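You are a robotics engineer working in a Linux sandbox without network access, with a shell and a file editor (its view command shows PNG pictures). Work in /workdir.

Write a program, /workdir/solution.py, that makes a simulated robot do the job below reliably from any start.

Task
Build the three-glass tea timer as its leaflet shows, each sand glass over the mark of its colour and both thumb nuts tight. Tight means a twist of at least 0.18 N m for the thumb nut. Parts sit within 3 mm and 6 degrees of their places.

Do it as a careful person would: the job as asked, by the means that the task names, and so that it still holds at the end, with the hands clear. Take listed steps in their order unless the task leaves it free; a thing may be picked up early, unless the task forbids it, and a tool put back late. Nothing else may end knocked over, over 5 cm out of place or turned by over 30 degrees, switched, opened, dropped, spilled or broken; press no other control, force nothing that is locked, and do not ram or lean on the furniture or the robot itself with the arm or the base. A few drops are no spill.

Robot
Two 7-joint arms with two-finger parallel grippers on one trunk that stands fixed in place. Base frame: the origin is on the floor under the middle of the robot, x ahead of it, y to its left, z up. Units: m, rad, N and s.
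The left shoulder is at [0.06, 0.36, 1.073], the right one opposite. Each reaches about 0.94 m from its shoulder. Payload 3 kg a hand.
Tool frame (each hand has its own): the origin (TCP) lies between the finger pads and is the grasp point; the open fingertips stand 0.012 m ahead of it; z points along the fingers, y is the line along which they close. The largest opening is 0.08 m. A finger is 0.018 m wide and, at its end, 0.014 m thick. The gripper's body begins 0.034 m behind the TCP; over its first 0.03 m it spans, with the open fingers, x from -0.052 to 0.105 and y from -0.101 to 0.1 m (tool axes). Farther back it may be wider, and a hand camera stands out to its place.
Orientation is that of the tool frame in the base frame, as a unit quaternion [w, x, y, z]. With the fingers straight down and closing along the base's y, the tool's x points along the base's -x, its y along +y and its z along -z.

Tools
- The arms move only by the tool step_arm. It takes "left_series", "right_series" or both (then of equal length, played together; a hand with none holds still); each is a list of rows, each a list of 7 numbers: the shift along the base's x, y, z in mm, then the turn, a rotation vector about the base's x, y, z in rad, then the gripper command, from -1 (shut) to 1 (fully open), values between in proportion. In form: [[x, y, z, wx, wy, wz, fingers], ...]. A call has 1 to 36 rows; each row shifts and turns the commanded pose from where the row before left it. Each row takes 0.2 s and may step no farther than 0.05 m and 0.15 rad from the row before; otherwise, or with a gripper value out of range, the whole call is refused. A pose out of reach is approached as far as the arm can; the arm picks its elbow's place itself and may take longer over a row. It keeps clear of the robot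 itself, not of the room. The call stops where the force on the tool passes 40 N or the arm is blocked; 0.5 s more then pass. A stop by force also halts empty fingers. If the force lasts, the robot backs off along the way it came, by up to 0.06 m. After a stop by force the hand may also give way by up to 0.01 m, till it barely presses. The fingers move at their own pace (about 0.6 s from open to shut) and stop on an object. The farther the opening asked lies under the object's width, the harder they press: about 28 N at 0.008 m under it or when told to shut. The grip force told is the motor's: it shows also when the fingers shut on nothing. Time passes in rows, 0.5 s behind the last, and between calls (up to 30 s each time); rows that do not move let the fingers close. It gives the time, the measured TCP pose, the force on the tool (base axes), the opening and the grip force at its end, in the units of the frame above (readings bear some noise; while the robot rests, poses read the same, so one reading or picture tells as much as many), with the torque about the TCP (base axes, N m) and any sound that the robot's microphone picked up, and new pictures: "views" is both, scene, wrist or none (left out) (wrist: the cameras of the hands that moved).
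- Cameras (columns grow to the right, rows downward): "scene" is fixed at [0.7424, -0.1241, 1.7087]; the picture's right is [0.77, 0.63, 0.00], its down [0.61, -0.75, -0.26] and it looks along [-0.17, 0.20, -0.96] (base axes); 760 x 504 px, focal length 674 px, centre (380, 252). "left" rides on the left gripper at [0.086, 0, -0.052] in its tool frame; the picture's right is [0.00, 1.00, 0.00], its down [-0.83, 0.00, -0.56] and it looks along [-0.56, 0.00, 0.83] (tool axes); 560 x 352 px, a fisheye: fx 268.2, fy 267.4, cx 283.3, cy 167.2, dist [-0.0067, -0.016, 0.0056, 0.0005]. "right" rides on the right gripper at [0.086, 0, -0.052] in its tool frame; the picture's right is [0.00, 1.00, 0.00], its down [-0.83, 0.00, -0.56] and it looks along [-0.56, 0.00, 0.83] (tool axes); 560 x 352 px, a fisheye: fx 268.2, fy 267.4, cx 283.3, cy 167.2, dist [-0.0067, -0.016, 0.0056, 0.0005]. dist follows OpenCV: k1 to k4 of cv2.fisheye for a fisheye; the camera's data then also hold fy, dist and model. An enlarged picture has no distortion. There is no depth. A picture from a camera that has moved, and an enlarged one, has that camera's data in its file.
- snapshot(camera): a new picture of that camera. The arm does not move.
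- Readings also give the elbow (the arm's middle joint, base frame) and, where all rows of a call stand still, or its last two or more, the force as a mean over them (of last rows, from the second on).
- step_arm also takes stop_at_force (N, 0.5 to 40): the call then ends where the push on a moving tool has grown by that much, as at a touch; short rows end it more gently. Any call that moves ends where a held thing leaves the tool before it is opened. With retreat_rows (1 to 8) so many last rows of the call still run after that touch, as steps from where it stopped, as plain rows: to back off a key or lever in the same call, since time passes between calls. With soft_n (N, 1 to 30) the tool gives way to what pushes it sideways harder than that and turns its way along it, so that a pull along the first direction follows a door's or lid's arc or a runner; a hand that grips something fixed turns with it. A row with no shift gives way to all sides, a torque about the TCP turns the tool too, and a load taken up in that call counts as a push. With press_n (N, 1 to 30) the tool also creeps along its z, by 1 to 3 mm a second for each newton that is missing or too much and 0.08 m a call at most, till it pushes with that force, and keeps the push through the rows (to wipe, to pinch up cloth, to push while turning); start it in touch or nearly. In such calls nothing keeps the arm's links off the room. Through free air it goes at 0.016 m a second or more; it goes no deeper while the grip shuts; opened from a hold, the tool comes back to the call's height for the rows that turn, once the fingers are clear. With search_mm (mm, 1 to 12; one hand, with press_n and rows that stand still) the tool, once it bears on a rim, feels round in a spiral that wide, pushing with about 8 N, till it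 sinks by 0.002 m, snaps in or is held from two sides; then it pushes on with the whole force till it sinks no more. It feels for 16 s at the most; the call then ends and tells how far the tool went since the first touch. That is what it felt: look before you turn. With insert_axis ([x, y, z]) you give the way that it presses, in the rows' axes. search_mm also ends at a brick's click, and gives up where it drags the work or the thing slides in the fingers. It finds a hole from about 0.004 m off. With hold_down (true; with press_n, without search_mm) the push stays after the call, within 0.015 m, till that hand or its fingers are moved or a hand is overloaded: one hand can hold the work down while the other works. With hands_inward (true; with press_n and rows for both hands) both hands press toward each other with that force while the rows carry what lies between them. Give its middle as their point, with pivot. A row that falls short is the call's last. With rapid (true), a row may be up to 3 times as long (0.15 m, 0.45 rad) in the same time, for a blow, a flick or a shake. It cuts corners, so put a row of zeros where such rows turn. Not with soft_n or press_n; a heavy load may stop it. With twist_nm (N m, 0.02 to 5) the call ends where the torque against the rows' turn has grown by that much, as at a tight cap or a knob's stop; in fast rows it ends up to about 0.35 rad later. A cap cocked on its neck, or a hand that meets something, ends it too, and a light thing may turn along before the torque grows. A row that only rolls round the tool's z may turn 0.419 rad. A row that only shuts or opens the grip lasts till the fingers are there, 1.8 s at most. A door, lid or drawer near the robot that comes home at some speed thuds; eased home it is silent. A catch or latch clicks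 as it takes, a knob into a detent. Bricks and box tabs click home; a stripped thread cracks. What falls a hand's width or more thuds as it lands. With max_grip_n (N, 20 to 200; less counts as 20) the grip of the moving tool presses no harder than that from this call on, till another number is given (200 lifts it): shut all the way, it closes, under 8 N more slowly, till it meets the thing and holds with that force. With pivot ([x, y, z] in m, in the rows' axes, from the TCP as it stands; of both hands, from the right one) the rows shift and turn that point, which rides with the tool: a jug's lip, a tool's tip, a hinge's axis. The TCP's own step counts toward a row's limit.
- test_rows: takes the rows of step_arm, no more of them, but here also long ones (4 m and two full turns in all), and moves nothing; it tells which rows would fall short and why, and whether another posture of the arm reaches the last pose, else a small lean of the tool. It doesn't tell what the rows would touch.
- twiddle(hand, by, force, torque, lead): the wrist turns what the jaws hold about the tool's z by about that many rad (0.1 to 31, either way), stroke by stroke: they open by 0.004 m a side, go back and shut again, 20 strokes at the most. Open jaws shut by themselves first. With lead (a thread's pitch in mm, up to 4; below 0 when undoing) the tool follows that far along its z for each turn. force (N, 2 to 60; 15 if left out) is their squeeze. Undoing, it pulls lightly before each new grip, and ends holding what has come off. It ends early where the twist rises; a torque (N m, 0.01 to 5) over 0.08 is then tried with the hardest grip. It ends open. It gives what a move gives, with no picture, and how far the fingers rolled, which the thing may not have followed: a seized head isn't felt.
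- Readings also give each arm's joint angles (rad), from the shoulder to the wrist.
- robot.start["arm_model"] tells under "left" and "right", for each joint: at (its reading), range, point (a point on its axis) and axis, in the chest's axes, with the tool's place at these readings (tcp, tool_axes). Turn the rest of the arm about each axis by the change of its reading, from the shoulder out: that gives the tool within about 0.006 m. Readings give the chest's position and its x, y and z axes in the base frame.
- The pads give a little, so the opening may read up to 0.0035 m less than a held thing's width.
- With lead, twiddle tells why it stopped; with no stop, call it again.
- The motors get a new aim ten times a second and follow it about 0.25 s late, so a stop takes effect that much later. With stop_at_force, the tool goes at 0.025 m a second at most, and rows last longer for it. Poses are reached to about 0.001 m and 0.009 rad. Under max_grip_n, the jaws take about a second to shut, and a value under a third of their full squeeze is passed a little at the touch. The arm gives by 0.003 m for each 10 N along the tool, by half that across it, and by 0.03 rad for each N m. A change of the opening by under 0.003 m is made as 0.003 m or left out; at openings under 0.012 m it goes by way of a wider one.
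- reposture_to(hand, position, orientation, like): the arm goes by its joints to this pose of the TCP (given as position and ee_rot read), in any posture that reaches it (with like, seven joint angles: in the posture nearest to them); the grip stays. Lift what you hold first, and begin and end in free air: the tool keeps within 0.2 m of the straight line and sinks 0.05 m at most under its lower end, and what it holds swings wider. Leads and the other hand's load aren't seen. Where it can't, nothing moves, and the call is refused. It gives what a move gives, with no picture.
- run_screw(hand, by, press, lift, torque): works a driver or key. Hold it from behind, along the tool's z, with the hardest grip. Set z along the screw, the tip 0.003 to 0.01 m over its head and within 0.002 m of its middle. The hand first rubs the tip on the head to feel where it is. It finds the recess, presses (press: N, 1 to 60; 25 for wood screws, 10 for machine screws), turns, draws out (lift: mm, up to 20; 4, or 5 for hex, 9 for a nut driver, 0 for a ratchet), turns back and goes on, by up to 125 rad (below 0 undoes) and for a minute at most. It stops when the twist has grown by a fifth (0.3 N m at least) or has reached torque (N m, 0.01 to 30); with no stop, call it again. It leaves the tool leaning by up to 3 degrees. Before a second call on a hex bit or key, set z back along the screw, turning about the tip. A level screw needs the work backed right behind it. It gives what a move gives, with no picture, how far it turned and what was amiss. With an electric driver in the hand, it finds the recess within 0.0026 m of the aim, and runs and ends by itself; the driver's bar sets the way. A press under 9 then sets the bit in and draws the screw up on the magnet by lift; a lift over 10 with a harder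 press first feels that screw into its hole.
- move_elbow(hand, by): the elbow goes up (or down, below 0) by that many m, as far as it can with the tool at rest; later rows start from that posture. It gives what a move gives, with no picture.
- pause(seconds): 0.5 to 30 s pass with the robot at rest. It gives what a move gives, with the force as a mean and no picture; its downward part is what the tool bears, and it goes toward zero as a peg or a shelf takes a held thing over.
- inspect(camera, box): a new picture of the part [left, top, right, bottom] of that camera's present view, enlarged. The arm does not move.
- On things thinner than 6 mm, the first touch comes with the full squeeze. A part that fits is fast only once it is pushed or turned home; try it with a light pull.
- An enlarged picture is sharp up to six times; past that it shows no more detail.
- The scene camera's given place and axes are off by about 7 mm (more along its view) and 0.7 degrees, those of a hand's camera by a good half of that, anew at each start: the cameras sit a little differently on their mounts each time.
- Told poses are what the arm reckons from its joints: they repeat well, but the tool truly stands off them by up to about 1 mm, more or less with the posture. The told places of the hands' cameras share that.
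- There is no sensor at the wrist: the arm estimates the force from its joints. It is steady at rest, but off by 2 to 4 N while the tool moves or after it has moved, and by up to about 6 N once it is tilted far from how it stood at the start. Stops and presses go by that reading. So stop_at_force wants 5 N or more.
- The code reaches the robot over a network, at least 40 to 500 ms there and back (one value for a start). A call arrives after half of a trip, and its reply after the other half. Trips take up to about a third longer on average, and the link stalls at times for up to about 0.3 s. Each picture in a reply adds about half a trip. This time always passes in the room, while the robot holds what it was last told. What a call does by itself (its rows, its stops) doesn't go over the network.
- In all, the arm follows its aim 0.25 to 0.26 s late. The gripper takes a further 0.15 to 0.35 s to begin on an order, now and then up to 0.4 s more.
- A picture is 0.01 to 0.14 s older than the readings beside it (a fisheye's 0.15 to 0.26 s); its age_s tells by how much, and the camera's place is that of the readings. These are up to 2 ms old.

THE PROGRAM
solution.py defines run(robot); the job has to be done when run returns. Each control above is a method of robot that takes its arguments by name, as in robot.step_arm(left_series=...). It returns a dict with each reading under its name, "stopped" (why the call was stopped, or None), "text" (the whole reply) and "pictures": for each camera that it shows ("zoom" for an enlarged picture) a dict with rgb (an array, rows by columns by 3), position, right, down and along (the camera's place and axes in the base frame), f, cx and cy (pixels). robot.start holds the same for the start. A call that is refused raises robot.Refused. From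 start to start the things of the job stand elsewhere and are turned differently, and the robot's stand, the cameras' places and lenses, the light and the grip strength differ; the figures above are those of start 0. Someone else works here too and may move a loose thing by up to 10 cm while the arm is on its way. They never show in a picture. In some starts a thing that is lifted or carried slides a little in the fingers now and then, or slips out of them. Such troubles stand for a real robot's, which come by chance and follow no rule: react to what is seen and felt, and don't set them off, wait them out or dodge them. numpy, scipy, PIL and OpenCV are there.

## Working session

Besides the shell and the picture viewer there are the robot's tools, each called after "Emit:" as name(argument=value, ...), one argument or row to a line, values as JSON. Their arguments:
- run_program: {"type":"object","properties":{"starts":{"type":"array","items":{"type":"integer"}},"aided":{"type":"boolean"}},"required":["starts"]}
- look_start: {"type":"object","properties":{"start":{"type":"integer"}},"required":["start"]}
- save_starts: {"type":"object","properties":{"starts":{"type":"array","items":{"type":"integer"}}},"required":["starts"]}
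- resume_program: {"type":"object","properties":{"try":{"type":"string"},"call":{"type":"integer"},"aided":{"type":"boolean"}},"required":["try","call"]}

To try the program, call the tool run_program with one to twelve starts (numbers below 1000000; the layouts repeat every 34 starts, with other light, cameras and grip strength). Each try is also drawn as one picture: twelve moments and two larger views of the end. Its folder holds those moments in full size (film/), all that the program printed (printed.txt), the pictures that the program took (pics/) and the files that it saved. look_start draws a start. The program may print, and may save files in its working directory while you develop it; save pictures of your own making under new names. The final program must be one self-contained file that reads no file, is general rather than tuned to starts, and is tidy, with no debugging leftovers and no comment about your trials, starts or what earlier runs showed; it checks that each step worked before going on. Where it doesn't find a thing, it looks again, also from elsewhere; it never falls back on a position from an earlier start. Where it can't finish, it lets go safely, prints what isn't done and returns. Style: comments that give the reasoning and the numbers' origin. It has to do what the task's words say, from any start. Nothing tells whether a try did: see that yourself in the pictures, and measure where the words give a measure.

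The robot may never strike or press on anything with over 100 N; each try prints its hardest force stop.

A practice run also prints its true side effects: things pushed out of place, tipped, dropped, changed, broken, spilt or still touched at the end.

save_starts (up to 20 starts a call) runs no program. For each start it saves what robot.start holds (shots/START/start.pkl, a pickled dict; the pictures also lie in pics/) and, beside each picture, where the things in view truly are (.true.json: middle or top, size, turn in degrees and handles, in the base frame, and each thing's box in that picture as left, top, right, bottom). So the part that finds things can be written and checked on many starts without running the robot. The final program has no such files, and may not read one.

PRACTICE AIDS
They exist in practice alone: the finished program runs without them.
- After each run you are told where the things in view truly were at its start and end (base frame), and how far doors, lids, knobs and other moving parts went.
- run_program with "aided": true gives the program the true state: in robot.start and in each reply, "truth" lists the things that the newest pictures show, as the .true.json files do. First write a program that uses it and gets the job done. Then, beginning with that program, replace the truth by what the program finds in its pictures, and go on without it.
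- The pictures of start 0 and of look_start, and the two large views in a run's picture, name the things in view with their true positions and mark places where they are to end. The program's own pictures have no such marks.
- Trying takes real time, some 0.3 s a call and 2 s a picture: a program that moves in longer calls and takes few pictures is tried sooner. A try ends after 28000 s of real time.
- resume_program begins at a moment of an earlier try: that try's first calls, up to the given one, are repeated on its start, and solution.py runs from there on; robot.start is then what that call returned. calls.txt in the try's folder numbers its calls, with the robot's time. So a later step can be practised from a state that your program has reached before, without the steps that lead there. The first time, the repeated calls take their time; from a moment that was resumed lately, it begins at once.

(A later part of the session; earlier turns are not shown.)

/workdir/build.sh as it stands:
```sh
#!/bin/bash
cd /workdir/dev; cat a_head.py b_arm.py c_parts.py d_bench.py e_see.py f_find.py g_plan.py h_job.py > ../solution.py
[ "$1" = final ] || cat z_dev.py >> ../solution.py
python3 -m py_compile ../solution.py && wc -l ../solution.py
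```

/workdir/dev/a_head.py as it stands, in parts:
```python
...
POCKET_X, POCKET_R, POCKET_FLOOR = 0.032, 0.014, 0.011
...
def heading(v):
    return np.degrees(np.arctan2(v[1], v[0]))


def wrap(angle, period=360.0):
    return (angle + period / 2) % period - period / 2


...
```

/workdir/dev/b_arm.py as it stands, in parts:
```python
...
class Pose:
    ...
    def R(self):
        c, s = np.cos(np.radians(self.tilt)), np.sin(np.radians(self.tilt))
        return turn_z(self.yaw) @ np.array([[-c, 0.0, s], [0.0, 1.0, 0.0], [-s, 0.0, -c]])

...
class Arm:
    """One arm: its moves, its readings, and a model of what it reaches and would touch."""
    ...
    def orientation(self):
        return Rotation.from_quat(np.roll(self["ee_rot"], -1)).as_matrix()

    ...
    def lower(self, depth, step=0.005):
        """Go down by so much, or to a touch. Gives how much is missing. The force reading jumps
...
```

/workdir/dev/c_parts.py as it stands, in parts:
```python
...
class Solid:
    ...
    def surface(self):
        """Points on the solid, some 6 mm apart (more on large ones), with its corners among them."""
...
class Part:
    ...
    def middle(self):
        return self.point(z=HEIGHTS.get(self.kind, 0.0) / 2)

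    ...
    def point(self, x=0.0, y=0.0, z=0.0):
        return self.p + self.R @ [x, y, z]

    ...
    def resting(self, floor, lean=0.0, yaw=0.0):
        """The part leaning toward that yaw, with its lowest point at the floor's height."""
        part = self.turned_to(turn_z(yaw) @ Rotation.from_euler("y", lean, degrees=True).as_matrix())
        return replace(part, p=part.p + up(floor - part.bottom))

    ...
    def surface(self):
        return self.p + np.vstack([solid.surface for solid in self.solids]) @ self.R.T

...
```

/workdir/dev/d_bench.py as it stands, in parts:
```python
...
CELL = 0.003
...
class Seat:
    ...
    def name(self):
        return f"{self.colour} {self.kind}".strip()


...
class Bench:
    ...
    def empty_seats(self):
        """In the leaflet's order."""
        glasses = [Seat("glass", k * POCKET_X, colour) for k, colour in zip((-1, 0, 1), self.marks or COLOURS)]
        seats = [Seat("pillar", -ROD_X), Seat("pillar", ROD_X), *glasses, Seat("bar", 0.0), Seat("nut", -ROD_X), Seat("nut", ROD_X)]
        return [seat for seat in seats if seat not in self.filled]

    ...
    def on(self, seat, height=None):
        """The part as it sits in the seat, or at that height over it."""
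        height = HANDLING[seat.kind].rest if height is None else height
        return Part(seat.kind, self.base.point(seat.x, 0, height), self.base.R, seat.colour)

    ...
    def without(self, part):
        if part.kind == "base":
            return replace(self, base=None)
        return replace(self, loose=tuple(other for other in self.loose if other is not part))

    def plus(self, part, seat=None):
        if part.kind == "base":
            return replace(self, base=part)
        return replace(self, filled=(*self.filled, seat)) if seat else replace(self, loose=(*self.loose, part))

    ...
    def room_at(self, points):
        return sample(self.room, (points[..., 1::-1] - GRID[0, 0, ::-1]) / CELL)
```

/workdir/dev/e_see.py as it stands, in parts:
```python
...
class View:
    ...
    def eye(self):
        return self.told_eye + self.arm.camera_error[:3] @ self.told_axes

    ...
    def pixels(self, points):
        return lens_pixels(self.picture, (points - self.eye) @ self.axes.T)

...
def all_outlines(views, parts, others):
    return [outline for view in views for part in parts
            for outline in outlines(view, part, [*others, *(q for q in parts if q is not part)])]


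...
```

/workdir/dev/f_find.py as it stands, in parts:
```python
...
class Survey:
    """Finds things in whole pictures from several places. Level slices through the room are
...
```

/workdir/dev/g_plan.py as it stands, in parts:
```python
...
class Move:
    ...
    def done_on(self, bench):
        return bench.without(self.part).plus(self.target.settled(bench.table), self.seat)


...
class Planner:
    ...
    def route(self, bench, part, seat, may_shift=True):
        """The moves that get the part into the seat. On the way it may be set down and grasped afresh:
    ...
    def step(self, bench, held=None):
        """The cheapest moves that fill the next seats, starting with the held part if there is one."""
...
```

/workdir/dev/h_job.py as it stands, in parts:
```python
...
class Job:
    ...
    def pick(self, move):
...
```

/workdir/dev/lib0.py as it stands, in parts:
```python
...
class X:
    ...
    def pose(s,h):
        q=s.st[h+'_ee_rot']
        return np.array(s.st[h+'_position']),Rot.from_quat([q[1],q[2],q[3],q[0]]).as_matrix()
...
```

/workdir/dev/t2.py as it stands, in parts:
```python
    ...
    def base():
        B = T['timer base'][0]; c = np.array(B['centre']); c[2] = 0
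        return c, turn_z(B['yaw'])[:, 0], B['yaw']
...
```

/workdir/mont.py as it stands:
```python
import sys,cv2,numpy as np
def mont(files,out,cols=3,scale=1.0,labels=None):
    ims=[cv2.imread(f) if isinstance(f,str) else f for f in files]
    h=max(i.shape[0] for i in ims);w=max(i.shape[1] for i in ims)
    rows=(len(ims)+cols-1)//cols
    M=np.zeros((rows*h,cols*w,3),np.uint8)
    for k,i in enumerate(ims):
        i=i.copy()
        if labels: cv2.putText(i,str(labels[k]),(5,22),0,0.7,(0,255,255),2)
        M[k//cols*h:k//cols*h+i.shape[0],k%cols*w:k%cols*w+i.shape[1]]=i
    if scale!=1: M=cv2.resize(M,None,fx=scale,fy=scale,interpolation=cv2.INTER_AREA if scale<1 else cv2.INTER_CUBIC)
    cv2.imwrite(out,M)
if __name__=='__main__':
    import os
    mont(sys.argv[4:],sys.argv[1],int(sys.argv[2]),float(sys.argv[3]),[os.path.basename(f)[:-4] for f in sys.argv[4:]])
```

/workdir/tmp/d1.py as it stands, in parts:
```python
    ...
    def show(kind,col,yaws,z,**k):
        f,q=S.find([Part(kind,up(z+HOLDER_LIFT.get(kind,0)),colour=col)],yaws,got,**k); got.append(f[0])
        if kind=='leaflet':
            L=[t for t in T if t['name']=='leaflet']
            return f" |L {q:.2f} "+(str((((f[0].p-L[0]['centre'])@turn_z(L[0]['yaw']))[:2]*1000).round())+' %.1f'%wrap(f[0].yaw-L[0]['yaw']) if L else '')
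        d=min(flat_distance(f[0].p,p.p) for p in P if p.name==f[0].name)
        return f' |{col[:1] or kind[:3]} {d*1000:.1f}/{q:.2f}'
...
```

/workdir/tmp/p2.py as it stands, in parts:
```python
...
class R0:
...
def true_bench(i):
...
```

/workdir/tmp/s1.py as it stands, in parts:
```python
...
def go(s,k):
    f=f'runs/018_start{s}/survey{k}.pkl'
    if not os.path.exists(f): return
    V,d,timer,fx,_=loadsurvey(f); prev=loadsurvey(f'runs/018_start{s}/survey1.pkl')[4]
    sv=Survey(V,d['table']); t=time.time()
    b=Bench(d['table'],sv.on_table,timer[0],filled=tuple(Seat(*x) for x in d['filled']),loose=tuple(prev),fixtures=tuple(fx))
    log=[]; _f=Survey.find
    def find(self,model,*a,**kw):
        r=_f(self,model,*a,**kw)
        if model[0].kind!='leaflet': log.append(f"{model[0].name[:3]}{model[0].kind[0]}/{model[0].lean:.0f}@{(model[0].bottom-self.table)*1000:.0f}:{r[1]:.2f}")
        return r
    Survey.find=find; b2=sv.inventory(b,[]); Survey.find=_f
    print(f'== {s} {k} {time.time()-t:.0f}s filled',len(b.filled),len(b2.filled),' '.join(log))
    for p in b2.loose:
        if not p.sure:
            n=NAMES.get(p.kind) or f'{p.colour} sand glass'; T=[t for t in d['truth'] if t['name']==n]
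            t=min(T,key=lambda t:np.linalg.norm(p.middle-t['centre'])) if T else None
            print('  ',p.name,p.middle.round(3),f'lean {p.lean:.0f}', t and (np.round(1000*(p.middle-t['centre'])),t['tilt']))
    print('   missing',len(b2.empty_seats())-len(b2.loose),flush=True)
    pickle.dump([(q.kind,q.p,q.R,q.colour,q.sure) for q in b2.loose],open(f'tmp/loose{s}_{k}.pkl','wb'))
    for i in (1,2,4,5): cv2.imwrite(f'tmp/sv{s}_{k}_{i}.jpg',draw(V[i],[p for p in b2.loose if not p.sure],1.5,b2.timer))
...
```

```bash
cd /workdir; sed -n 290,520p dev/h_job.py; cat tmp/p2.py; cat dev/off.py
```

```text
    def push_home(self, arm, how):
        """From 4 mm over the entry, slowly through it, then 2 mm past the seat. Gives whether it got there."""
        return arm.lower(0.009, step=0.002) < 0.002 and arm.lower(how.entry - how.rest - 0.003) < 0.0045

    def leave_seated(self, arm, seat):
        self.bench = self.bench.plus(arm.held, seat)
        self.let_go(arm, HANDLING[seat.kind])
        view = look(arm, self.bench.base.corners())
        self.see_timer(arm, view)
        part = self.bench.timer[-1]
        [found], share = fit([view], [part], (1, 1, 3, 1, 1, 1), self.around(arm, [part]))
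        if share < SEEN or np.linalg.norm(found.p - part.p) > 0.003:
            self.bench = self.bench.emptied(seat)
            raise Lost(f"the {seat.name} is not in its seat")

    # ------------------------------------------------------------------------ the nuts
    def start_nut(self, arm, seat):
        """Set the nut on its rod, give it one stroke and try it with a light pull, which lifts
        that end of the timer if the thread has caught. Gives whether it has."""
        arm.lower(0.011, step=0.002)
        arm.move(arm.aim.shifted(up(-0.001)))
        self.check_hold(arm)
        nut, start = arm.load.carried_by(arm.aim.p, arm.aim.R), arm.aim.yaw
        stroke = [pose_for(arm.load, replace(nut, R=np.eye(3)), start - angle).shifted(up(-NUT_PITCH * angle / 360))
                  for angle in np.linspace(0, STROKE, 37)[1:]]
        arm.move(*stroke, turn=8)
        arm.move(stroke[-1].shifted(up(0.007)), step=0.002)
        rod = self.bench.base.point(seat.x, 0, ROD_TOP)
        view = look(arm, self.bench.base.corners())
        [base, *_], share = fit([view], self.bench.timer, (1, 1, 4, 1, 1.5, 2), self.around(arm, self.bench.timer), rod, self.bench.base.R)
        lifted = share > SEEN and base.point(seat.x, 0, ROD_TOP)[2] - rod[2] > 0.002
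        if arm.holds(HANDLING["nut"].width) and not lifted:
            return False
        # A nut that has drawn itself out of the fingers was fast, too.
        arm.load, self.turned[seat], self.bench = None, STROKE, self.bench.plus(nut, seat)
        if not lifted:
            arm.set_opening(HANDLING["nut"].opening)
        arm.move(stroke[-1].shifted(up(0.001)), step=0.002)
        return True

    def nut_pose(self, arm, seat):
        """The grasp on the nut, as high as it still stands, with a whole stroke before it."""
        nut = self.bench.on(seat, BAR_TOP + max(NUT_TRAVEL - NUT_PITCH * self.turned[seat] / 360, 0))
        return Pose(nut.p + HANDLING["nut"].holds[0], stroke_start(arm, nut.p))

    def give_up_nut(self, arm, seat, why):
        self.let_go(arm, HANDLING["nut"])
        self.bench = self.bench.emptied(seat)
        del self.turned[seat]
        raise Lost(why)

    def regrip(self, arm, seat, higher=0.0):
        grasp = self.nut_pose(arm, seat).shifted(up(higher))
        arm.set_opening(0.036)
        arm.move(replace(arm.aim, yaw=grasp.yaw), turn=20 if abs(arm.aim.tilt) < 0.01 else 7)
        arm.settle(grasp)
        arm.set_opening(0.0)
        if arm["width"] < 3 * ROD_R:
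            self.give_up_nut(arm, seat, "there is no nut on the rod")

    def turned_along(self, arm, seat, most):
        """Measure the timer while its nut is held. Gives how far it has turned with it."""
        timer = [part for part in self.bench.timer if part.kind != "nut"]
        rod, view = self.bench.base.point(seat.x, 0, BAR_TOP), look(arm)
        best = None, SEEN
        for angle in np.arange(0, most + 10, 10):
            guess = moved(timer, np.r_[0, 0, 0, 0, 0, -np.radians(angle)], rod, np.eye(3))
            best = likelier(best, fit([view], guess, (1.5, 1.5, 0.3, 0, 0, 4), pivot=rod))
            if best[1] > 0.65:
                break
        if best[0] is None:
            arm.set_opening(HANDLING["nut"].opening)
            raise Lost("the timer is not where it was")
        along = wrap(self.bench.base.yaw - best[0][0].yaw)
        self.bench = self.bench.plus(replace(best[0][0], p=np.r_[best[0][0].p[:2], self.bench.table]))
        return along

    def free_swing(self, seat):
        """How far the timer could turn along with the nut without touching anything."""
        others, rod = self.bench.without(self.bench.base), self.bench.base.point(seat.x)
        for angle in range(20, 50, 5):
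            [base] = moved([self.bench.base], np.r_[0, 0, 0, 0, 0, -np.radians(angle)], rod, np.eye(3))
            if others.room_at(base.surface()).min() < 0.008:
                break
        return angle - 5

    def roll(self, arm, angle, turn=20, pitch=0.0):
        arm.move(replace(arm.aim.shifted(up(-pitch * angle / 360)), yaw=arm.aim.yaw - angle), turn=turn)

    def roll_back(self, arm, seat, angle):
        """Unpressed, the timer follows a snug nut back to where it stood."""
        if angle > 5:
            self.roll(arm, -angle, turn=5)
            [base] = moved([self.bench.base], np.r_[0, 0, 0, 0, 0, np.radians(angle)], self.bench.base.point(seat.x), np.eye(3))
            self.bench = self.bench.plus(base)
            self.turned_along(arm, seat, angle)

    def run_down(self, arm, seat):
        """Screw the nut on till it is snug. Its twist is too small to feel, but under a press of 7 N
        the timer then turns along, at about 0.11 N m. So the strokes shorten toward the end."""
        whole, swing = 360 * NUT_TRAVEL / NUT_PITCH, self.free_swing(seat)
        while self.turned[seat] < whole + 1000:     # the thread may have taken a few turns to catch
            stroke = np.clip((whole - self.turned[seat]) / 3, swing, STROKE)
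            if arm.aim.yaw - stroke < self.nut_pose(arm, seat).yaw - STROKE - 1 or arm.fingers > -1:
                self.regrip(arm, seat)
            arm.move(arm.aim.shifted(up(-7 / STIFFNESS)))
            self.roll(arm, stroke, pitch=NUT_PITCH)
            arm.move(arm.aim.shifted(up(7 / STIFFNESS)))
            along = self.turned_along(arm, seat, stroke)
            self.turned[seat] += stroke - along
            if along > 6:
                return self.roll_back(arm, seat, along)
        return self.give_up_nut(arm, seat, "the nut does not come down on the bar")

    def press_on_nut(self, arm, seat, force):
        """Each pad has a step at the TCP's level. Gripped below it, the nut bears the press on that step, and the
        fingers don't slide down onto the bar, where they would turn the timer by themselves. Gives the press."""
        for higher in (0.0035, 0.005):
            self.regrip(arm, seat, higher)
            before, level = arm.call("pause", seconds=0.5)[f"{arm.name}_wrist_force"][2], arm.aim.p[2]
            press = 0.0
            for _ in range(3):
                if abs(force - press) > 1.5 and level - arm.aim.p[2] < 0.018:
                    arm.move(arm.aim.shifted(up((press - force) / STIFFNESS)), step=0.003)
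                    press = arm.call("pause", seconds=0.5)[f"{arm.name}_wrist_force"][2] - before
            if self.clear_of_bar(arm):
                return press
            arm.move(arm.aim.at_height(arm.position[2] + 0.001), step=0.004)
        return 0.0

    def clear_of_bar(self, arm):
        return arm.position[2] - FINGERTIP > self.bench.table + BAR_TOP + 0.002

    def pull_tight(self, arm, seat, force):
        """Turn the nut under a press till the timer turns along. Gives the twist which that proves, or 0."""
        press, along = self.press_on_nut(arm, seat, force), 0.0
        stroke = min(self.free_swing(seat), 25)
        for _ in range(int(100 / stroke) if press else 0):
            self.roll(arm, stroke, turn=4)
            along += self.turned_along(arm, seat, stroke)
            if along > 4:
                break
        proven = along > 4 and self.clear_of_bar(arm)
        arm.move(arm.aim.at_height(arm.position[2] + 0.001), step=0.004)
        self.roll_back(arm, seat, along)
        return SLIP_TWIST * (press + OWN_PRESS) * proven

    def tighten(self, seat):
        arm = self.planner.active
        if flat_distance(arm.position, self.bench.on(seat).p) > 0.005:      # it was called away
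            costs = {arm: self.planner.screwing(self.bench.emptied(seat), arm, self.bench.on(seat))[0] for arm in self.arms}
            arm = min(costs, key=costs.get)
            self.use(arm)
            arm.ask_opening(HANDLING["nut"].opening)
            self.travel(arm, self.nut_pose(arm, seat).shifted(up(0.03)))
            self.turned_along(arm, seat, 0)
            arm.move(self.nut_pose(arm, seat).shifted(up(0.03)))
            arm.lower(0.03)
        self.run_down(arm, seat)
        self.twists[seat] = next(filter(None, (self.pull_tight(arm, seat, force) for force in PRESSES)), 0.0)
        self.let_go(arm, HANDLING["nut"])

    # ------------------------------------------------------------------------ all of it
    def slack_nuts(self):
        return [seat for seat in self.turned if seat not in self.twists]

    def next_step(self):
        if self.slack_nuts():
            return self.tighten(self.slack_nuts()[0])
        if self.holder:
            return self.go_on_with_load(self.holder)
        seats, move = self.bench.next_seats(), None
        doubtful = [part for part in self.bench.loose if part.name == seats[0].name and not part.sure]
        if doubtful:
            return self.examine(doubtful[0])
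        if not self.site_checked and all(seat.kind == "pillar" for seat in self.bench.filled):      # glasses would fall out
            self.site_checked, move = True, self.planner.base_move(self.bench)
        if not move and not self.bench.marks and seats[0].kind == "glass":
            return self.read_marks()
        move = move or self.planner.step(self.bench)[0]
        if move.arm is None:
            raise Lost(f"no {seats[0].name} is to be seen within reach")
        self.pick(move)
        return self.fit_in(move) if move.seat else self.put_down(move)

    def go_on_with_load(self, arm):
        move = self.planner.step(self.bench, arm.held)[0] if arm.load.kind != "base" else Move()
        return self.fit_in(move) if move.seat else self.put_down(move) if move.arm else self.put_away(arm)

    def put_away(self, arm):
        """Set the load down wherever there is room."""
        held = arm.held
        move = self.planner.carry(self.bench, held, self.planner.places(self.bench, held, 10) or [held.settled(self.bench.table)])
        return self.put_down(move) if move.arm else self.empty_hand(arm)

    def work(self):
        lost = True
        for _ in range(80):     # it takes a dozen steps when nothing goes amiss
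            try:
                if lost:
                    self.take_stock()
                lost = False
                self.next_step()
            except Lost as trouble:
                print(f"Looking again: {trouble}.")
                lost = True
            if self.surveys > 14 or (self.bench and not self.bench.empty_seats() and not self.slack_nuts()):
                break

    def finish(self):
        """Leave the hands empty and clear, and tell how things stand."""
        try:
            if self.holder:
                self.put_away(self.holder)
        except Lost:
            self.empty_hand(self.planner.active)
        self.use(None)
        if self.bench is None:
            return print("Not done: nothing of the timer was found.")
        to_do = [f"fit a {seat.name}" for seat in self.bench.empty_seats()]
        to_do += ["tighten a nut" for seat in self.turned if self.twists.get(seat, 0.0) < TIGHT]
        if to_do:
            return print(f"Not done, or not shown to be: {', '.join(to_do)}.")
        return print(f"The timer is built; its nuts bore {' and '.join(f'{twist:.2f}' for twist in self.twists.values())} N m.")


def run(robot):
    job = Job(robot)
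    job.work()
    job.finish()
exec(open('/workdir/dev/off.py').read())
sys.path.insert(0,'/workdir/dev'); from truthlib import merged
import time
class R0:
    def __init__(s,i): s.start=pickle.load(open(f'/workdir/shots/{i}/start.pkl','rb'))
def true_bench(i):
    T=merged(i); P=truth_parts(T); base=[p for p in P if p.kind=='base'][0]; loose=[p for p in P if p is not base]
    fx=list(holders_under(loose,0.73)); cl=[]
    on=np.zeros(GRID.shape[:2],np.uint8)
    for t in T:
        if t['name']=='leaflet':
            R=turn_z(t['yaw']); fx.append(Part('leaflet',np.array([*t['centre'][:2],0.73])-R[:,1]*0.193/2,R))
        if 'bottle' in t['name']: cl+=[ring(0.02,z)[::4]+[*t['centre'][:2],0] for z in np.linspace(.75,.855,5)]
    xs=[p.p[0] for p in P]; ys=[p.p[1] for p in P]
    if i in (12,26,28): on[(GRID[...,0]>0.52)&(GRID[...,0]<0.88)]=1
    else: on[(GRID[...,0]>min(xs)-0.03)&(GRID[...,1]>min(ys)-0.03)&(GRID[...,1]<0.4)]=1
    return Bench(0.73,on,base,loose=tuple(loose),fixtures=tuple(fx),clutter=np.vstack(cl) if cl else np.zeros((0,3)))
def fm(m): return 'X' if m.arm is None else f"{m.arm.name[0]}{m.part.kind[:2]}{'' if m.seat else '>'}"+(f"/{m.place.tilt:.0f}" if m.place.tilt else '')+(f'@{m.load.middle[0]*1000:.0f}' if m.part.kind=='bar' and abs(m.load.middle[0])>0.015 else '')+f":{m.cost:.1f}"
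if __name__=='__main__':
  for i in map(int,sys.argv[1:]) if len(sys.argv)>1 else range(34):
    r=R0(i); arms=[Arm(r,'left'),Arm(r,'right')]; pl=Planner(arms); arms[0].strength=arms[1].strength=25; pl.active=arms[0]; b=true_bench(i); t=time.time()
    if len(b.loose)<8: print(i,'missing',[p.name for p in b.loose])
    m=pl.base_move(b); t1=time.time()-t; o=f'{i:2d} {t1:.0f}s '
    if m: o+=fm(m)+f'({m.target.p[0]:.2f},{m.target.p[1]:.2f},{m.target.yaw:.0f}) '; b=m.done_on(b)
    while b.empty_seats():
        m=pl.step(b)[0]; o+=fm(m)+' '
        if m.arm is None: break
        b=m.done_on(b); pl.active=m.arm
    print(o,[bool(pl.side_view(b,s)) for s in (-1,1)],flush=True)
"""offline helpers"""
import pickle, glob, json, sys, os, numpy as np, cv2
sys.path.insert(0,'/workdir')
from mont import mont
np.set_printoptions(suppress=True,precision=4,linewidth=220)
MODS=[m for m in ['a_head','b_arm','c_parts','d_bench','e_see','f_find','g_plan','h_job'] if os.path.exists(f'/workdir/dev/{m}.py')]
for _m in MODS: exec(compile(open(f'/workdir/dev/{_m}.py').read(),_m,'exec'))
class FakeArm:
    def __init__(s,name): s.name=name; s.camera_error=np.zeros(6); s.table_colour=None; s.w=0.08
    def __getitem__(s,k): return s.w
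def draw(view,parts,scale=1,others=(),gamma=0.7,col=(0,255,0)):
    im=(np.clip(view.rgb[:,:,::-1]/255,0,1)**gamma*255).astype(np.uint8).copy()
    im=cv2.resize(im,None,fx=scale,fy=scale,interpolation=cv2.INTER_CUBIC)
    for p in parts:
        for o in outlines(view,p,[q for q in list(parts)+list(others) if q is not p]):
            for u in view.pixels(o.points): cv2.circle(im,tuple(np.round(((u+.5)*scale-.5)*16).astype(int)),12,col,-1,cv2.LINE_AA,4)
    return im
def table_colour(pics):
    px=np.vstack([p['rgb'][::3,::3].reshape(-1,3) for p in pics]).astype(float)+6
    l=np.log(px); a=l[:,0]-l[:,1]; b=l[:,1]-l[:,2]
    ok=(b>0.15)&(a>0.1)&(px.sum(1)>np.median(px.sum(1)))
    return np.median(px[ok],axis=0)-6
def load11(s):
    d=pickle.load(open(f'/workdir/runs/011_start{s}/data.pkl','rb'))
    arms={h:FakeArm(h) for h in ('left','right')}; V={}
    for h,a in arms.items(): a.table_colour=table_colour([v['pic'] for v in d['views'] if v['hand']==h and v['tag']=='survey'])
    for v in d['views']:
        a=arms[v['hand']]; a.w=v['st'][v['hand']+'_width']; V.setdefault((v['tag'],v['hand']),[]).append(View(a,v['pic']))
    return d['truth'],arms,V
def calib_truth(arm,views,base,lock=(0.01,0.01,0,0,0,0.1)):
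    spread=np.r_[lock,[0.005]*3,[0.008]*3]
    for reach in (0.01,0.008,0.006,0.004,0.003,0.002,0.001,0.001,0.001):
        edges,rates=[],[]
        for view in views:
            for o in outlines(view,base):
                edges.append(Edges.of(o,reach)); rates.append(np.c_[edges[-1].rates(base.p,np.eye(3)),-edges[-1].rates(view.eye,view.told_axes.T)])
        step=robust_step(rates,edges,np.r_[np.zeros(6),arm.camera_error],spread,reach)
        [base]=moved([base],step[:6],base.p,np.eye(3)); arm.camera_error=arm.camera_error+step[6:]
    return base,sharpness(edges)
def plane_pic(view,origin,ex,ey,rx,ry,step,gamma=0.7):
    X,Y=np.meshgrid(np.arange(rx[0],rx[1]+1e-9,step),np.arange(ry[0],ry[1]+1e-9,step))
    P=origin+X[...,None]*ex+Y[...,None]*ey
    return sample(view.rgb,view.pixels(P)),X,Y
S15=[34,37,41,46,52,56,57,62,66,67]
def truth_parts(T):
    K={'timer base':('base',''),'timer pillar':('pillar',''),'timer top bar':('bar',''),'thumb nut':('nut',''),'red sand glass':('glass','red'),'green sand glass':('glass','green'),'yellow sand glass':('glass','yellow')}
    out=[]
    for t in T:
        if t['name'] in K:
            k,c=K[t['name']]; p=Part(k,np.array([*t['centre'][:2],0.73+HOLDER_LIFT.get(k,0)]),turn_z(t['yaw']),c)
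            if not any(q.name==p.name and flat_distance(q.p,p.p)<0.01 for q in out): out.append(p)
    return out
def load15(s,cal=True):
    d=pickle.load(open(f'/workdir/runs/015_start{s}/data.pkl','rb'))
    arms={h:FakeArm(h) for h in ('left','right')}; V={}
    for h,a in arms.items(): a.table_colour=table_colour([v['pic'] for v in d['views'] if v['hand']==h and v['tag']=='survey'])
    for v in d['views']:
        a=arms[v['hand']]; a.w=v['st'][v['hand']+'_width']; V.setdefault((v['tag'],v['hand']),[]).append(View(a,v['pic']))
    f=f'/workdir/tmp/cal{s}.pkl'
    if cal and os.path.exists(f):
        for h,e in pickle.load(open(f,'rb')).items(): arms[h].camera_error=e
    return d['truth'],truth_parts(d['truth']),arms,V
def mkview(d):
    a=FakeArm(d['hand']); a.camera_error=d['err']; a.table_colour=d['col']; a.w=d['w']
    pic=dict(d['pic'])
    if pic['rgb'].ndim<3: pic['rgb']=cv2.imdecode(pic['rgb'],1)
    return View(a,pic)
def loadfit(f):
    d=pickle.load(open(f,'rb')); return mkview(d),d
def loadsurvey(f):
    d=pickle.load(open(f,'rb')); P=lambda L:[Part(*q) for q in L]
    return [mkview(v) for v in d['views']],d,P(d['timer']),P(d['fixtures']),P(d['loose'])
```

```bash
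cd /workdir; cat > dev/z_dev.py <<'EOF'


# ======== development wrapper
import sys, time, pickle, traceback, os
np.set_printoptions(suppress=True, precision=4, linewidth=200)
CAP = 1300; LOG = []; STATE = dict(t=0.0, n=0, calls=0, truth={}, job=None)
def log(*a):
    with open('log.txt', 'a') as f: f.write(f"[{STATE['t']:.0f} #{STATE['calls']}] " + ' '.join(str(x) for x in a) + '\n')
_call = Arm.call
def call(self, control, **k):
    try: r = _call(self, control, **k)
    except Lost as e: log('   refused', str(e)[:200]); raise
    STATE['t'] = r.get('t', STATE['t']); STATE['calls'] += 1
    if r.get('truth'): STATE['truth'] = r['truth']
    if r.get('stopped'): log('   stop', self.name, self['position'], self['wrist_force'], r['stopped'][:70])
    if STATE['t'] > CAP: raise TimeoutError('dev cap')
    if control == 'reposture_to': log('   reposture', self.name, self['position'], self['joint angles'], self['elbow'])
    txt = r.get('text', '')
    for line in txt.splitlines():
        if any(w in line.lower() for w in ('sound', 'heard', 'fell short', 'out of reach', 'thud', 'click', 'crack')): log('   text', line[:200])
    return r
Arm.call = call
NAMES = {'base': 'timer base', 'pillar': 'timer pillar', 'bar': 'timer top bar', 'nut': 'thumb nut'}
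HALF = {'base': 0.063, 'pillar': 0.045, 'bar': 0.005, 'nut': 0.008, 'glass': 0.0525}
def nearest_truth(p):
    n = NAMES.get(p.kind) or f'{p.colour} sand glass'; c = p.point(0, 0, HALF[p.kind])
    T = [t for t in STATE['truth'] or [] if t['name'] == n]
    return (min(T, key=lambda t: np.linalg.norm(c - t['centre'])), c) if T else (None, c)
def vs_truth(p):
    if p.kind not in HALF: return ''
    t, c = nearest_truth(p)
    if not t: return ''
    return f"err {np.round(1000 * (c - t['centre']), 1)}" + (f" {wrap(p.yaw - t['yaw'], 180):.1f}" if p.kind in ('base', 'bar') else '') + (f" tilt {t['tilt']}" if t.get('tilt') else '')
def overlay(view, parts, others):
    im = (np.clip(view.rgb[:, :, ::-1] / 255, 0, 1) ** 0.7 * 255).astype(np.uint8).copy()
    for o in all_outlines([view], parts, others):
        for u in view.pixels(o.points): cv2.circle(im, tuple(int(v) for v in np.round(u * 16)), 12, (0, 255, 0), -1, cv2.LINE_AA, 4)
    return im
pk = lambda L: [(q.kind, q.p, q.R, q.colour) for q in L]
def pv(v):
    pic = dict(v.picture); pic['rgb'] = cv2.imencode('.jpg', pic['rgb'], [1, 97])[1]
    return dict(pic=pic, hand=v.arm.name, err=v.arm.camera_error, col=v.arm.table_colour, w=v.opening)
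_fit = fit
def fit(views, parts, spread, others=(), pivot=None, frame=np.eye(3)):
    out, share = _fit(views, parts, spread, others, pivot, frame)
    who = sys._getframe(1).f_code.co_name
    if who in ('pick', 'see_timer', 'see_load', 'leave_seated', 'start_nut') or (who == 'turned_along' and share < 0.65):
        STATE['n'] += 1; n = STATE['n']
        d = (out[0].p - parts[0].p) @ frame * 1000; r = np.degrees(Rotation.from_matrix(out[0].R @ parts[0].R.T).as_rotvec()) @ frame
        log(f'   fit{n} {who} {parts[0].name} {share:.2f} d {np.round(d, 1)} r {np.round(r, 1)}', vs_truth(out[0]))
        cv2.imwrite(f'fit{n:03d}.jpg', overlay(views[0], out, others))
        pickle.dump(dict(pv(views[0]), parts=pk(parts), others=pk(others), spread=spread, pivot=pivot, frame=frame, truth=STATE['truth']), open(f'fit{n:03d}.pkl', 'wb'))
    return out, share
_hir = how_it_rests
def how_it_rests(views, part, bench):
    t0 = time.process_time(); r = _hir(views, part, bench); STATE['n'] += 1; n = STATE['n']
    log(f'   rest{n}', part.name, part.middle, f'lean {part.lean:.0f} ->', (r.middle, f'lean {r.lean:.0f}', vs_truth(r)) if r else None, f'cpu {time.process_time() - t0:.0f}')
    for i, v in enumerate(views): cv2.imwrite(f'rest{n:03d}_{i}.jpg', overlay(v, [r or part], bench.timer))
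    pickle.dump(dict(views=[pv(v) for v in views], part=pk([part]), table=bench.table, timer=pk(bench.timer), loose=pk(bench.loose), fixtures=pk(bench.fixtures), truth=STATE['truth']), open(f'rest{n:03d}.pkl', 'wb'))
    return r
def traced(cls, name, show):
    f = getattr(cls, name)
    def g(self, *a, **k):
        t0 = time.process_time(); r = f(self, *a, **k); log(name, show(self, r, *a), f'cpu {time.process_time() - t0:.0f}' if time.process_time() - t0 > 3 else ''); return r
    setattr(cls, name, g)
def fm(m): return 'none' if m is None or m.arm is None else f"{m.arm.name} {m.part.name} {m.part.middle} lean {m.part.lean:.0f} -> {m.seat or (m.target.middle, round(m.target.lean))} tilt {m.pick.tilt if m.pick else 0:.0f}>{m.place.tilt:.0f} yaw {m.pick.yaw if m.pick else 0:.0f}>{m.place.yaw:.0f} cost {m.cost:.1f}"
def before(cls, name, show):
    f = getattr(cls, name)
    def g(self, *a, **k):
        log('>', name, show(self, *a)); return f(self, *a, **k)
    setattr(cls, name, g)
def rel(s, seat):
    (n, _), (b, _) = nearest_truth(s.bench.on(seat)), nearest_truth(s.bench.base)
    return f"rel {wrap(n['yaw'] - b['yaw']):.1f} nz {n['centre'][2]:.4f} byaw {b['yaw']:.1f}" if n and b else ''
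before(Job, 'pick', lambda s, m: fm(m)); before(Job, 'fit_in', lambda s, m: ''); before(Job, 'put_down', lambda s, m: fm(m)); before(Job, 'tighten', lambda s, m: m)
before(Job, 'follow_timer', lambda s, m: ''); before(Job, 'examine', lambda s, p: (p.name, p.middle, round(p.lean))); before(Job, 'take_stock', lambda s: ''); before(Job, 'finish', lambda s: '')
traced(Job, 'pick', lambda s, r, m: (m.arm['width'], m.arm['grip_force']))
traced(Job, 'read_marks', lambda s, r: s.bench.marks)
traced(Job, 'start_nut', lambda s, r, a, seat: (r, a['position']))
traced(Job, 'regrip', lambda s, r, a, seat, *h: (a['position'], a['width'], a['grip_force'], round(s.turned[seat])))
traced(Job, 'turned_along', lambda s, r, a, seat, most: f"{r:.1f} of {most:.0f} z {a['position'][2]} turned {s.turned[seat]:.0f} hand {a.aim.yaw:.0f} {rel(s, seat)} M {a['moment'][2]} F {a['wrist_force'][2]}")
traced(Job, 'press_on_nut', lambda s, r, a, seat, f: f"{r:.1f} of {f} z {a['position'][2]}")
traced(Job, 'pull_tight', lambda s, r, *a: f'{r:.3f}')
traced(Job, 'take_stock', lambda s, r: ([a.strength for a in s.arms], [(p.name, p.middle.round(3), round(p.lean), p.sure, vs_truth(p)) for p in s.bench.loose if not p.sure]))
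traced(Arm, 'lower', lambda s, r, d, **k: f"{d:.4f} missing {r:.4f} at {s['position']} F {s['wrist_force']}")
traced(Arm, 'settle', lambda s, r, pose, point=np.zeros(3): f"miss {np.round(1000 * (pose.p + pose.R @ point - s.position - s.orientation @ point), 1)} {np.round(np.degrees(Rotation.from_matrix(pose.R @ s.orientation.T).as_rotvec()), 1)}")
traced(Planner, 'base_move', lambda s, r, b: fm(r))
traced(Survey, 'find', lambda s, r, model, *a: f"{model[0].name} z {model[0].p[2]:.3f} lean {model[0].lean:.0f} {r[1]:.2f} " + (f"{r[0][0].p} {r[0][0].yaw:.0f}" if r[0] else ''))
_cal = calibrate
def calibrate(arm, views, base):
    b, q = _cal(arm, views, base); log('calibrate', arm.name, f'{q:.2f}', arm.camera_error, b.p, vs_truth(b)); return b, q
_inv = Survey.inventory
def inventory(self, bench, held):
    b = _inv(self, bench, held); k = STATE['job'].surveys
    im = np.zeros((300, 400, 3), np.uint8); im[b.on_table > 0] = 80
    for pts, col in [(b.clutter, (0, 0, 255))] + [(p.surface(), (255, 128, 0) if p in b.fixtures else (0, 255, 0)) for p in b.things]:
        for x in pts: cv2.circle(im, (int((x[1] + 0.6) / CELL), int((x[0] - 0.2) / CELL)), int(col[2] > 0), col, -1)
    cv2.imwrite(f'map{k}.png', im)
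    for i, v in enumerate(self.views): cv2.imwrite(f'survey{k}_{i}.jpg', overlay(v, [*b.timer, *b.loose], b.fixtures))
    pickle.dump(dict(views=[dict(pic=v.picture, hand=v.arm.name, err=v.arm.camera_error, col=v.arm.table_colour, w=v.opening) for v in self.views], table=self.table, timer=pk(b.timer), fixtures=pk(b.fixtures), loose=pk(b.loose), filled=[(s.kind, s.x, s.colour) for s in b.filled], marks=b.marks, clutter=b.clutter, on_table=b.on_table, truth=STATE['truth']), open(f'survey{k}.pkl', 'wb'))
    return b
Survey.inventory = inventory
_init = Job.__init__
def init(self, robot): _init(self, robot); STATE['job'] = self
Job.__init__ = init
_print = print
def print(*a): log('PRINT', *a); _print(f"[{STATE['t']:.0f}]", *a)
_run = run
def run(robot):
    try: _run(robot)
    except Exception: print(traceback.format_exc()[-700:])
EOF
./build.sh; cat > tmp/p3.py <<'EOF'
exec(open('/workdir/tmp/p2.py').read().split("if __name__")[0])
rng=np.random.default_rng(int(sys.argv[1]))
def fm2(m): return 'X' if m.arm is None else f"{m.arm.name[0]}{m.part.kind[:2]}{'' if m.seat else '>%d'%m.target.lean}({m.pick.tilt:.0f}/{m.place.tilt:.0f}):{m.cost:.1f}"
for i in map(int,sys.argv[2:]):
    r=R0(i); arms=[Arm(r,'left'),Arm(r,'right')]; pl=Planner(arms); arms[0].strength=arms[1].strength=25; pl.active=arms[0]; b=true_bench(i)
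    while b.empty_seats():
        m=pl.step(b)[0]
        if m.arm is None: print(i,'stuck'); break
        if m.seat and (m.seat.x<=0 and m.seat.x!=-POCKET_X or m.seat.kind=='nut'):
            k=m.part.kind
            for lean in {'pillar':[90],'glass':[90],'bar':[0,180],'nut':[180,90]}[k][-1 if k=='bar' else 0:]:
                rest=b.without(m.part)
                for _ in range(200):
                    s=rng.uniform(); p=(s*m.part.p+(1-s)*b.base.p)+np.r_[rng.normal(0,0.03,2),0]
                    q=replace(m.part,p=p).resting(0.73,lean,rng.uniform(0,360))
                    if rest.room_at(q.surface()).min()>0.003: break
                else: continue
                bb=rest.plus(q); t=time.time(); ms=pl.route(bb,q,m.seat)
                print(i,q.name,lean,q.middle.round(2),f'{heading(q.R[:,2]):.0f} room {rest.room_at(q.surface()).min():.3f}',' '.join(fm2(x) for x in ms),f'{time.time()-t:.0f}s',flush=True)
        b=m.done_on(b); pl.active=m.arm
EOF
export OMP_NUM_THREADS=1; (timeout 550 python3 tmp/p3.py 0 0 1 2 3 > tmp/p3a.txt 2>&1 &) ; timeout 550 python3 tmp/p3.py 1 5 6 7 8 > tmp/p3b.txt 2>&1; sleep 5; cat tmp/p3a.txt tmp/p3b.txt
```

```text
2164 ../solution.py
0 pillar 90 [0.7  0.08 0.74] 1 room 0.008 lpi>0(12/-78):7.4 rpi(0/0):0.4 1s
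0 yellow glass 90 [ 0.54 -0.01  0.74] -15 room 0.007 X 0s
0 bar 180 [0.51 0.01 0.74] -179 room 0.008 X 1s
0 nut 180 [0.57 0.12 0.74] -49 room 0.022 X 36s
0 nut 90 [0.59 0.15 0.74] -155 room 0.037 X 0s
0 nut 180 [ 0.57 -0.07  0.74] -155 room 0.014 X 29s
0 nut 90 [ 0.56 -0.03  0.74] -1 room 0.031 X 1s
1 pillar 90 [0.75 0.11 0.74] 4 room 0.017 X 0s
1 yellow glass 90 [0.7  0.12 0.74] 142 room 0.005 rgl>0(-44/46):11.5 lgl(0/0):0.1 0s
1 bar 180 [0.54 0.22 0.74] -36 room 0.007 X 3s
1 stuck
2 pillar 90 [ 0.71 -0.02  0.74] -149 room 0.018 rpi>0(20/-70):9.9 rpi(0/0):0.4 2s
2 yellow glass 90 [ 0.52 -0.    0.74] 70 room 0.004 X 1s
2 bar 180 [0.54 0.07 0.74] -115 room 0.007 X 1s
5 pillar 90 [0.69 0.09 0.74] -118 room 0.004 lpi(-50/40):3.3 0s
5 yellow glass 90 [0.56 0.02 0.74] -61 room 0.025 rgl>0(-50/40):9.0 lgl(0/0):0.2 0s
5 bar 180 [0.45 0.07 0.74] 161 room 0.016 X 1s
5 nut 180 [ 0.74 -0.02  0.74] -145 room 0.037 rnu>110(28/-42):3.3 rnu>20(20/-50):3.3 rnu(0/0):0.5 4s
5 nut 90 [ 0.73 -0.03  0.74] 28 room 0.031 rnu>89(0/0):2.0 lnu>20(28/-42):3.2 rnu(0/0):0.3 4s
5 nut 180 [0.48 0.07 0.74] -171 room 0.045 rnu>110(20/-50):3.2 rnu>20(20/-50):3.1 rnu(0/0):0.3 5s
5 nut 90 [0.56 0.12 0.74] 106 room 0.011 X 0s
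6 pillar 90 [0.74 0.09 0.74] 83 room 0.013 rpi>0(20/-70):7.0 lpi(0/0):0.2 0s
6 yellow glass 90 [0.53 0.08 0.74] 137 room 0.005 X 2s
6 bar 180 [0.53 0.18 0.74] -143 room 0.009 X 2s
6 nut 180 [0.61 0.09 0.74] 27 room 0.004 lnu>180(-50/-50):5.2 lnu>110(-44/26):3.0 lnu>20(20/-50):3.7 rnu(0/0):0.4 12s
6 nut 90 [ 0.66 -0.02  0.74] -169 room 0.021 lnu>20(20/-50):3.1 rnu(0/0):0.4 1s
6 stuck
7 pillar 90 [0.72 0.11 0.74] 99 room 0.010 lpi>0(12/-78):7.7 rpi(0/0):0.4 1s
7 yellow glass 90 [0.48 0.08 0.74] 158 room 0.030 rgl>0(20/-70):7.2 lgl(0/0):0.1 0s
7 bar 180 [0.49 0.16 0.74] -139 room 0.007 X 2s
7 nut 180 [0.59 0.19 0.74] -115 room 0.028 lnu>180(12/12):2.3 lnu>110(-44/26):3.1 lnu>20(-44/26):4.7 lnu(0/0):0.2 21s
7 nut 90 [0.62 0.18 0.74] -168 room 0.019 X 0s
7 nut 180 [0.47 0.28 0.74] -47 room 0.051 rnu>110(-44/26):3.2 rnu>20(20/-50):4.0 rnu(0/0):1.5 3s
7 nut 90 [0.63 0.16 0.74] 49 room 0.008 X 0s
8 pillar 90 [0.68 0.08 0.74] -102 room 0.018 rpi>0(12/-78):7.2 lpi(0/0):0.2 1s
8 yellow glass 90 [0.4  0.07 0.74] -161 room 0.016 X 0s
8 bar 180 [0.49 0.15 0.74] 95 room 0.008 X 1s
8 nut 180 [0.68 0.03 0.74] -105 room 0.041 rnu>110(-44/26):3.2 lnu>20(-38/32):4.3 lnu(0/0):0.1 3s
8 nut 90 [0.61 0.04 0.74] -134 room 0.016 X 0s
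8 nut 180 [0.61 0.17 0.74] -35 room 0.018 X 1s
8 nut 90 [0.6  0.18 0.74] 112 room 0.026 X 0s
```

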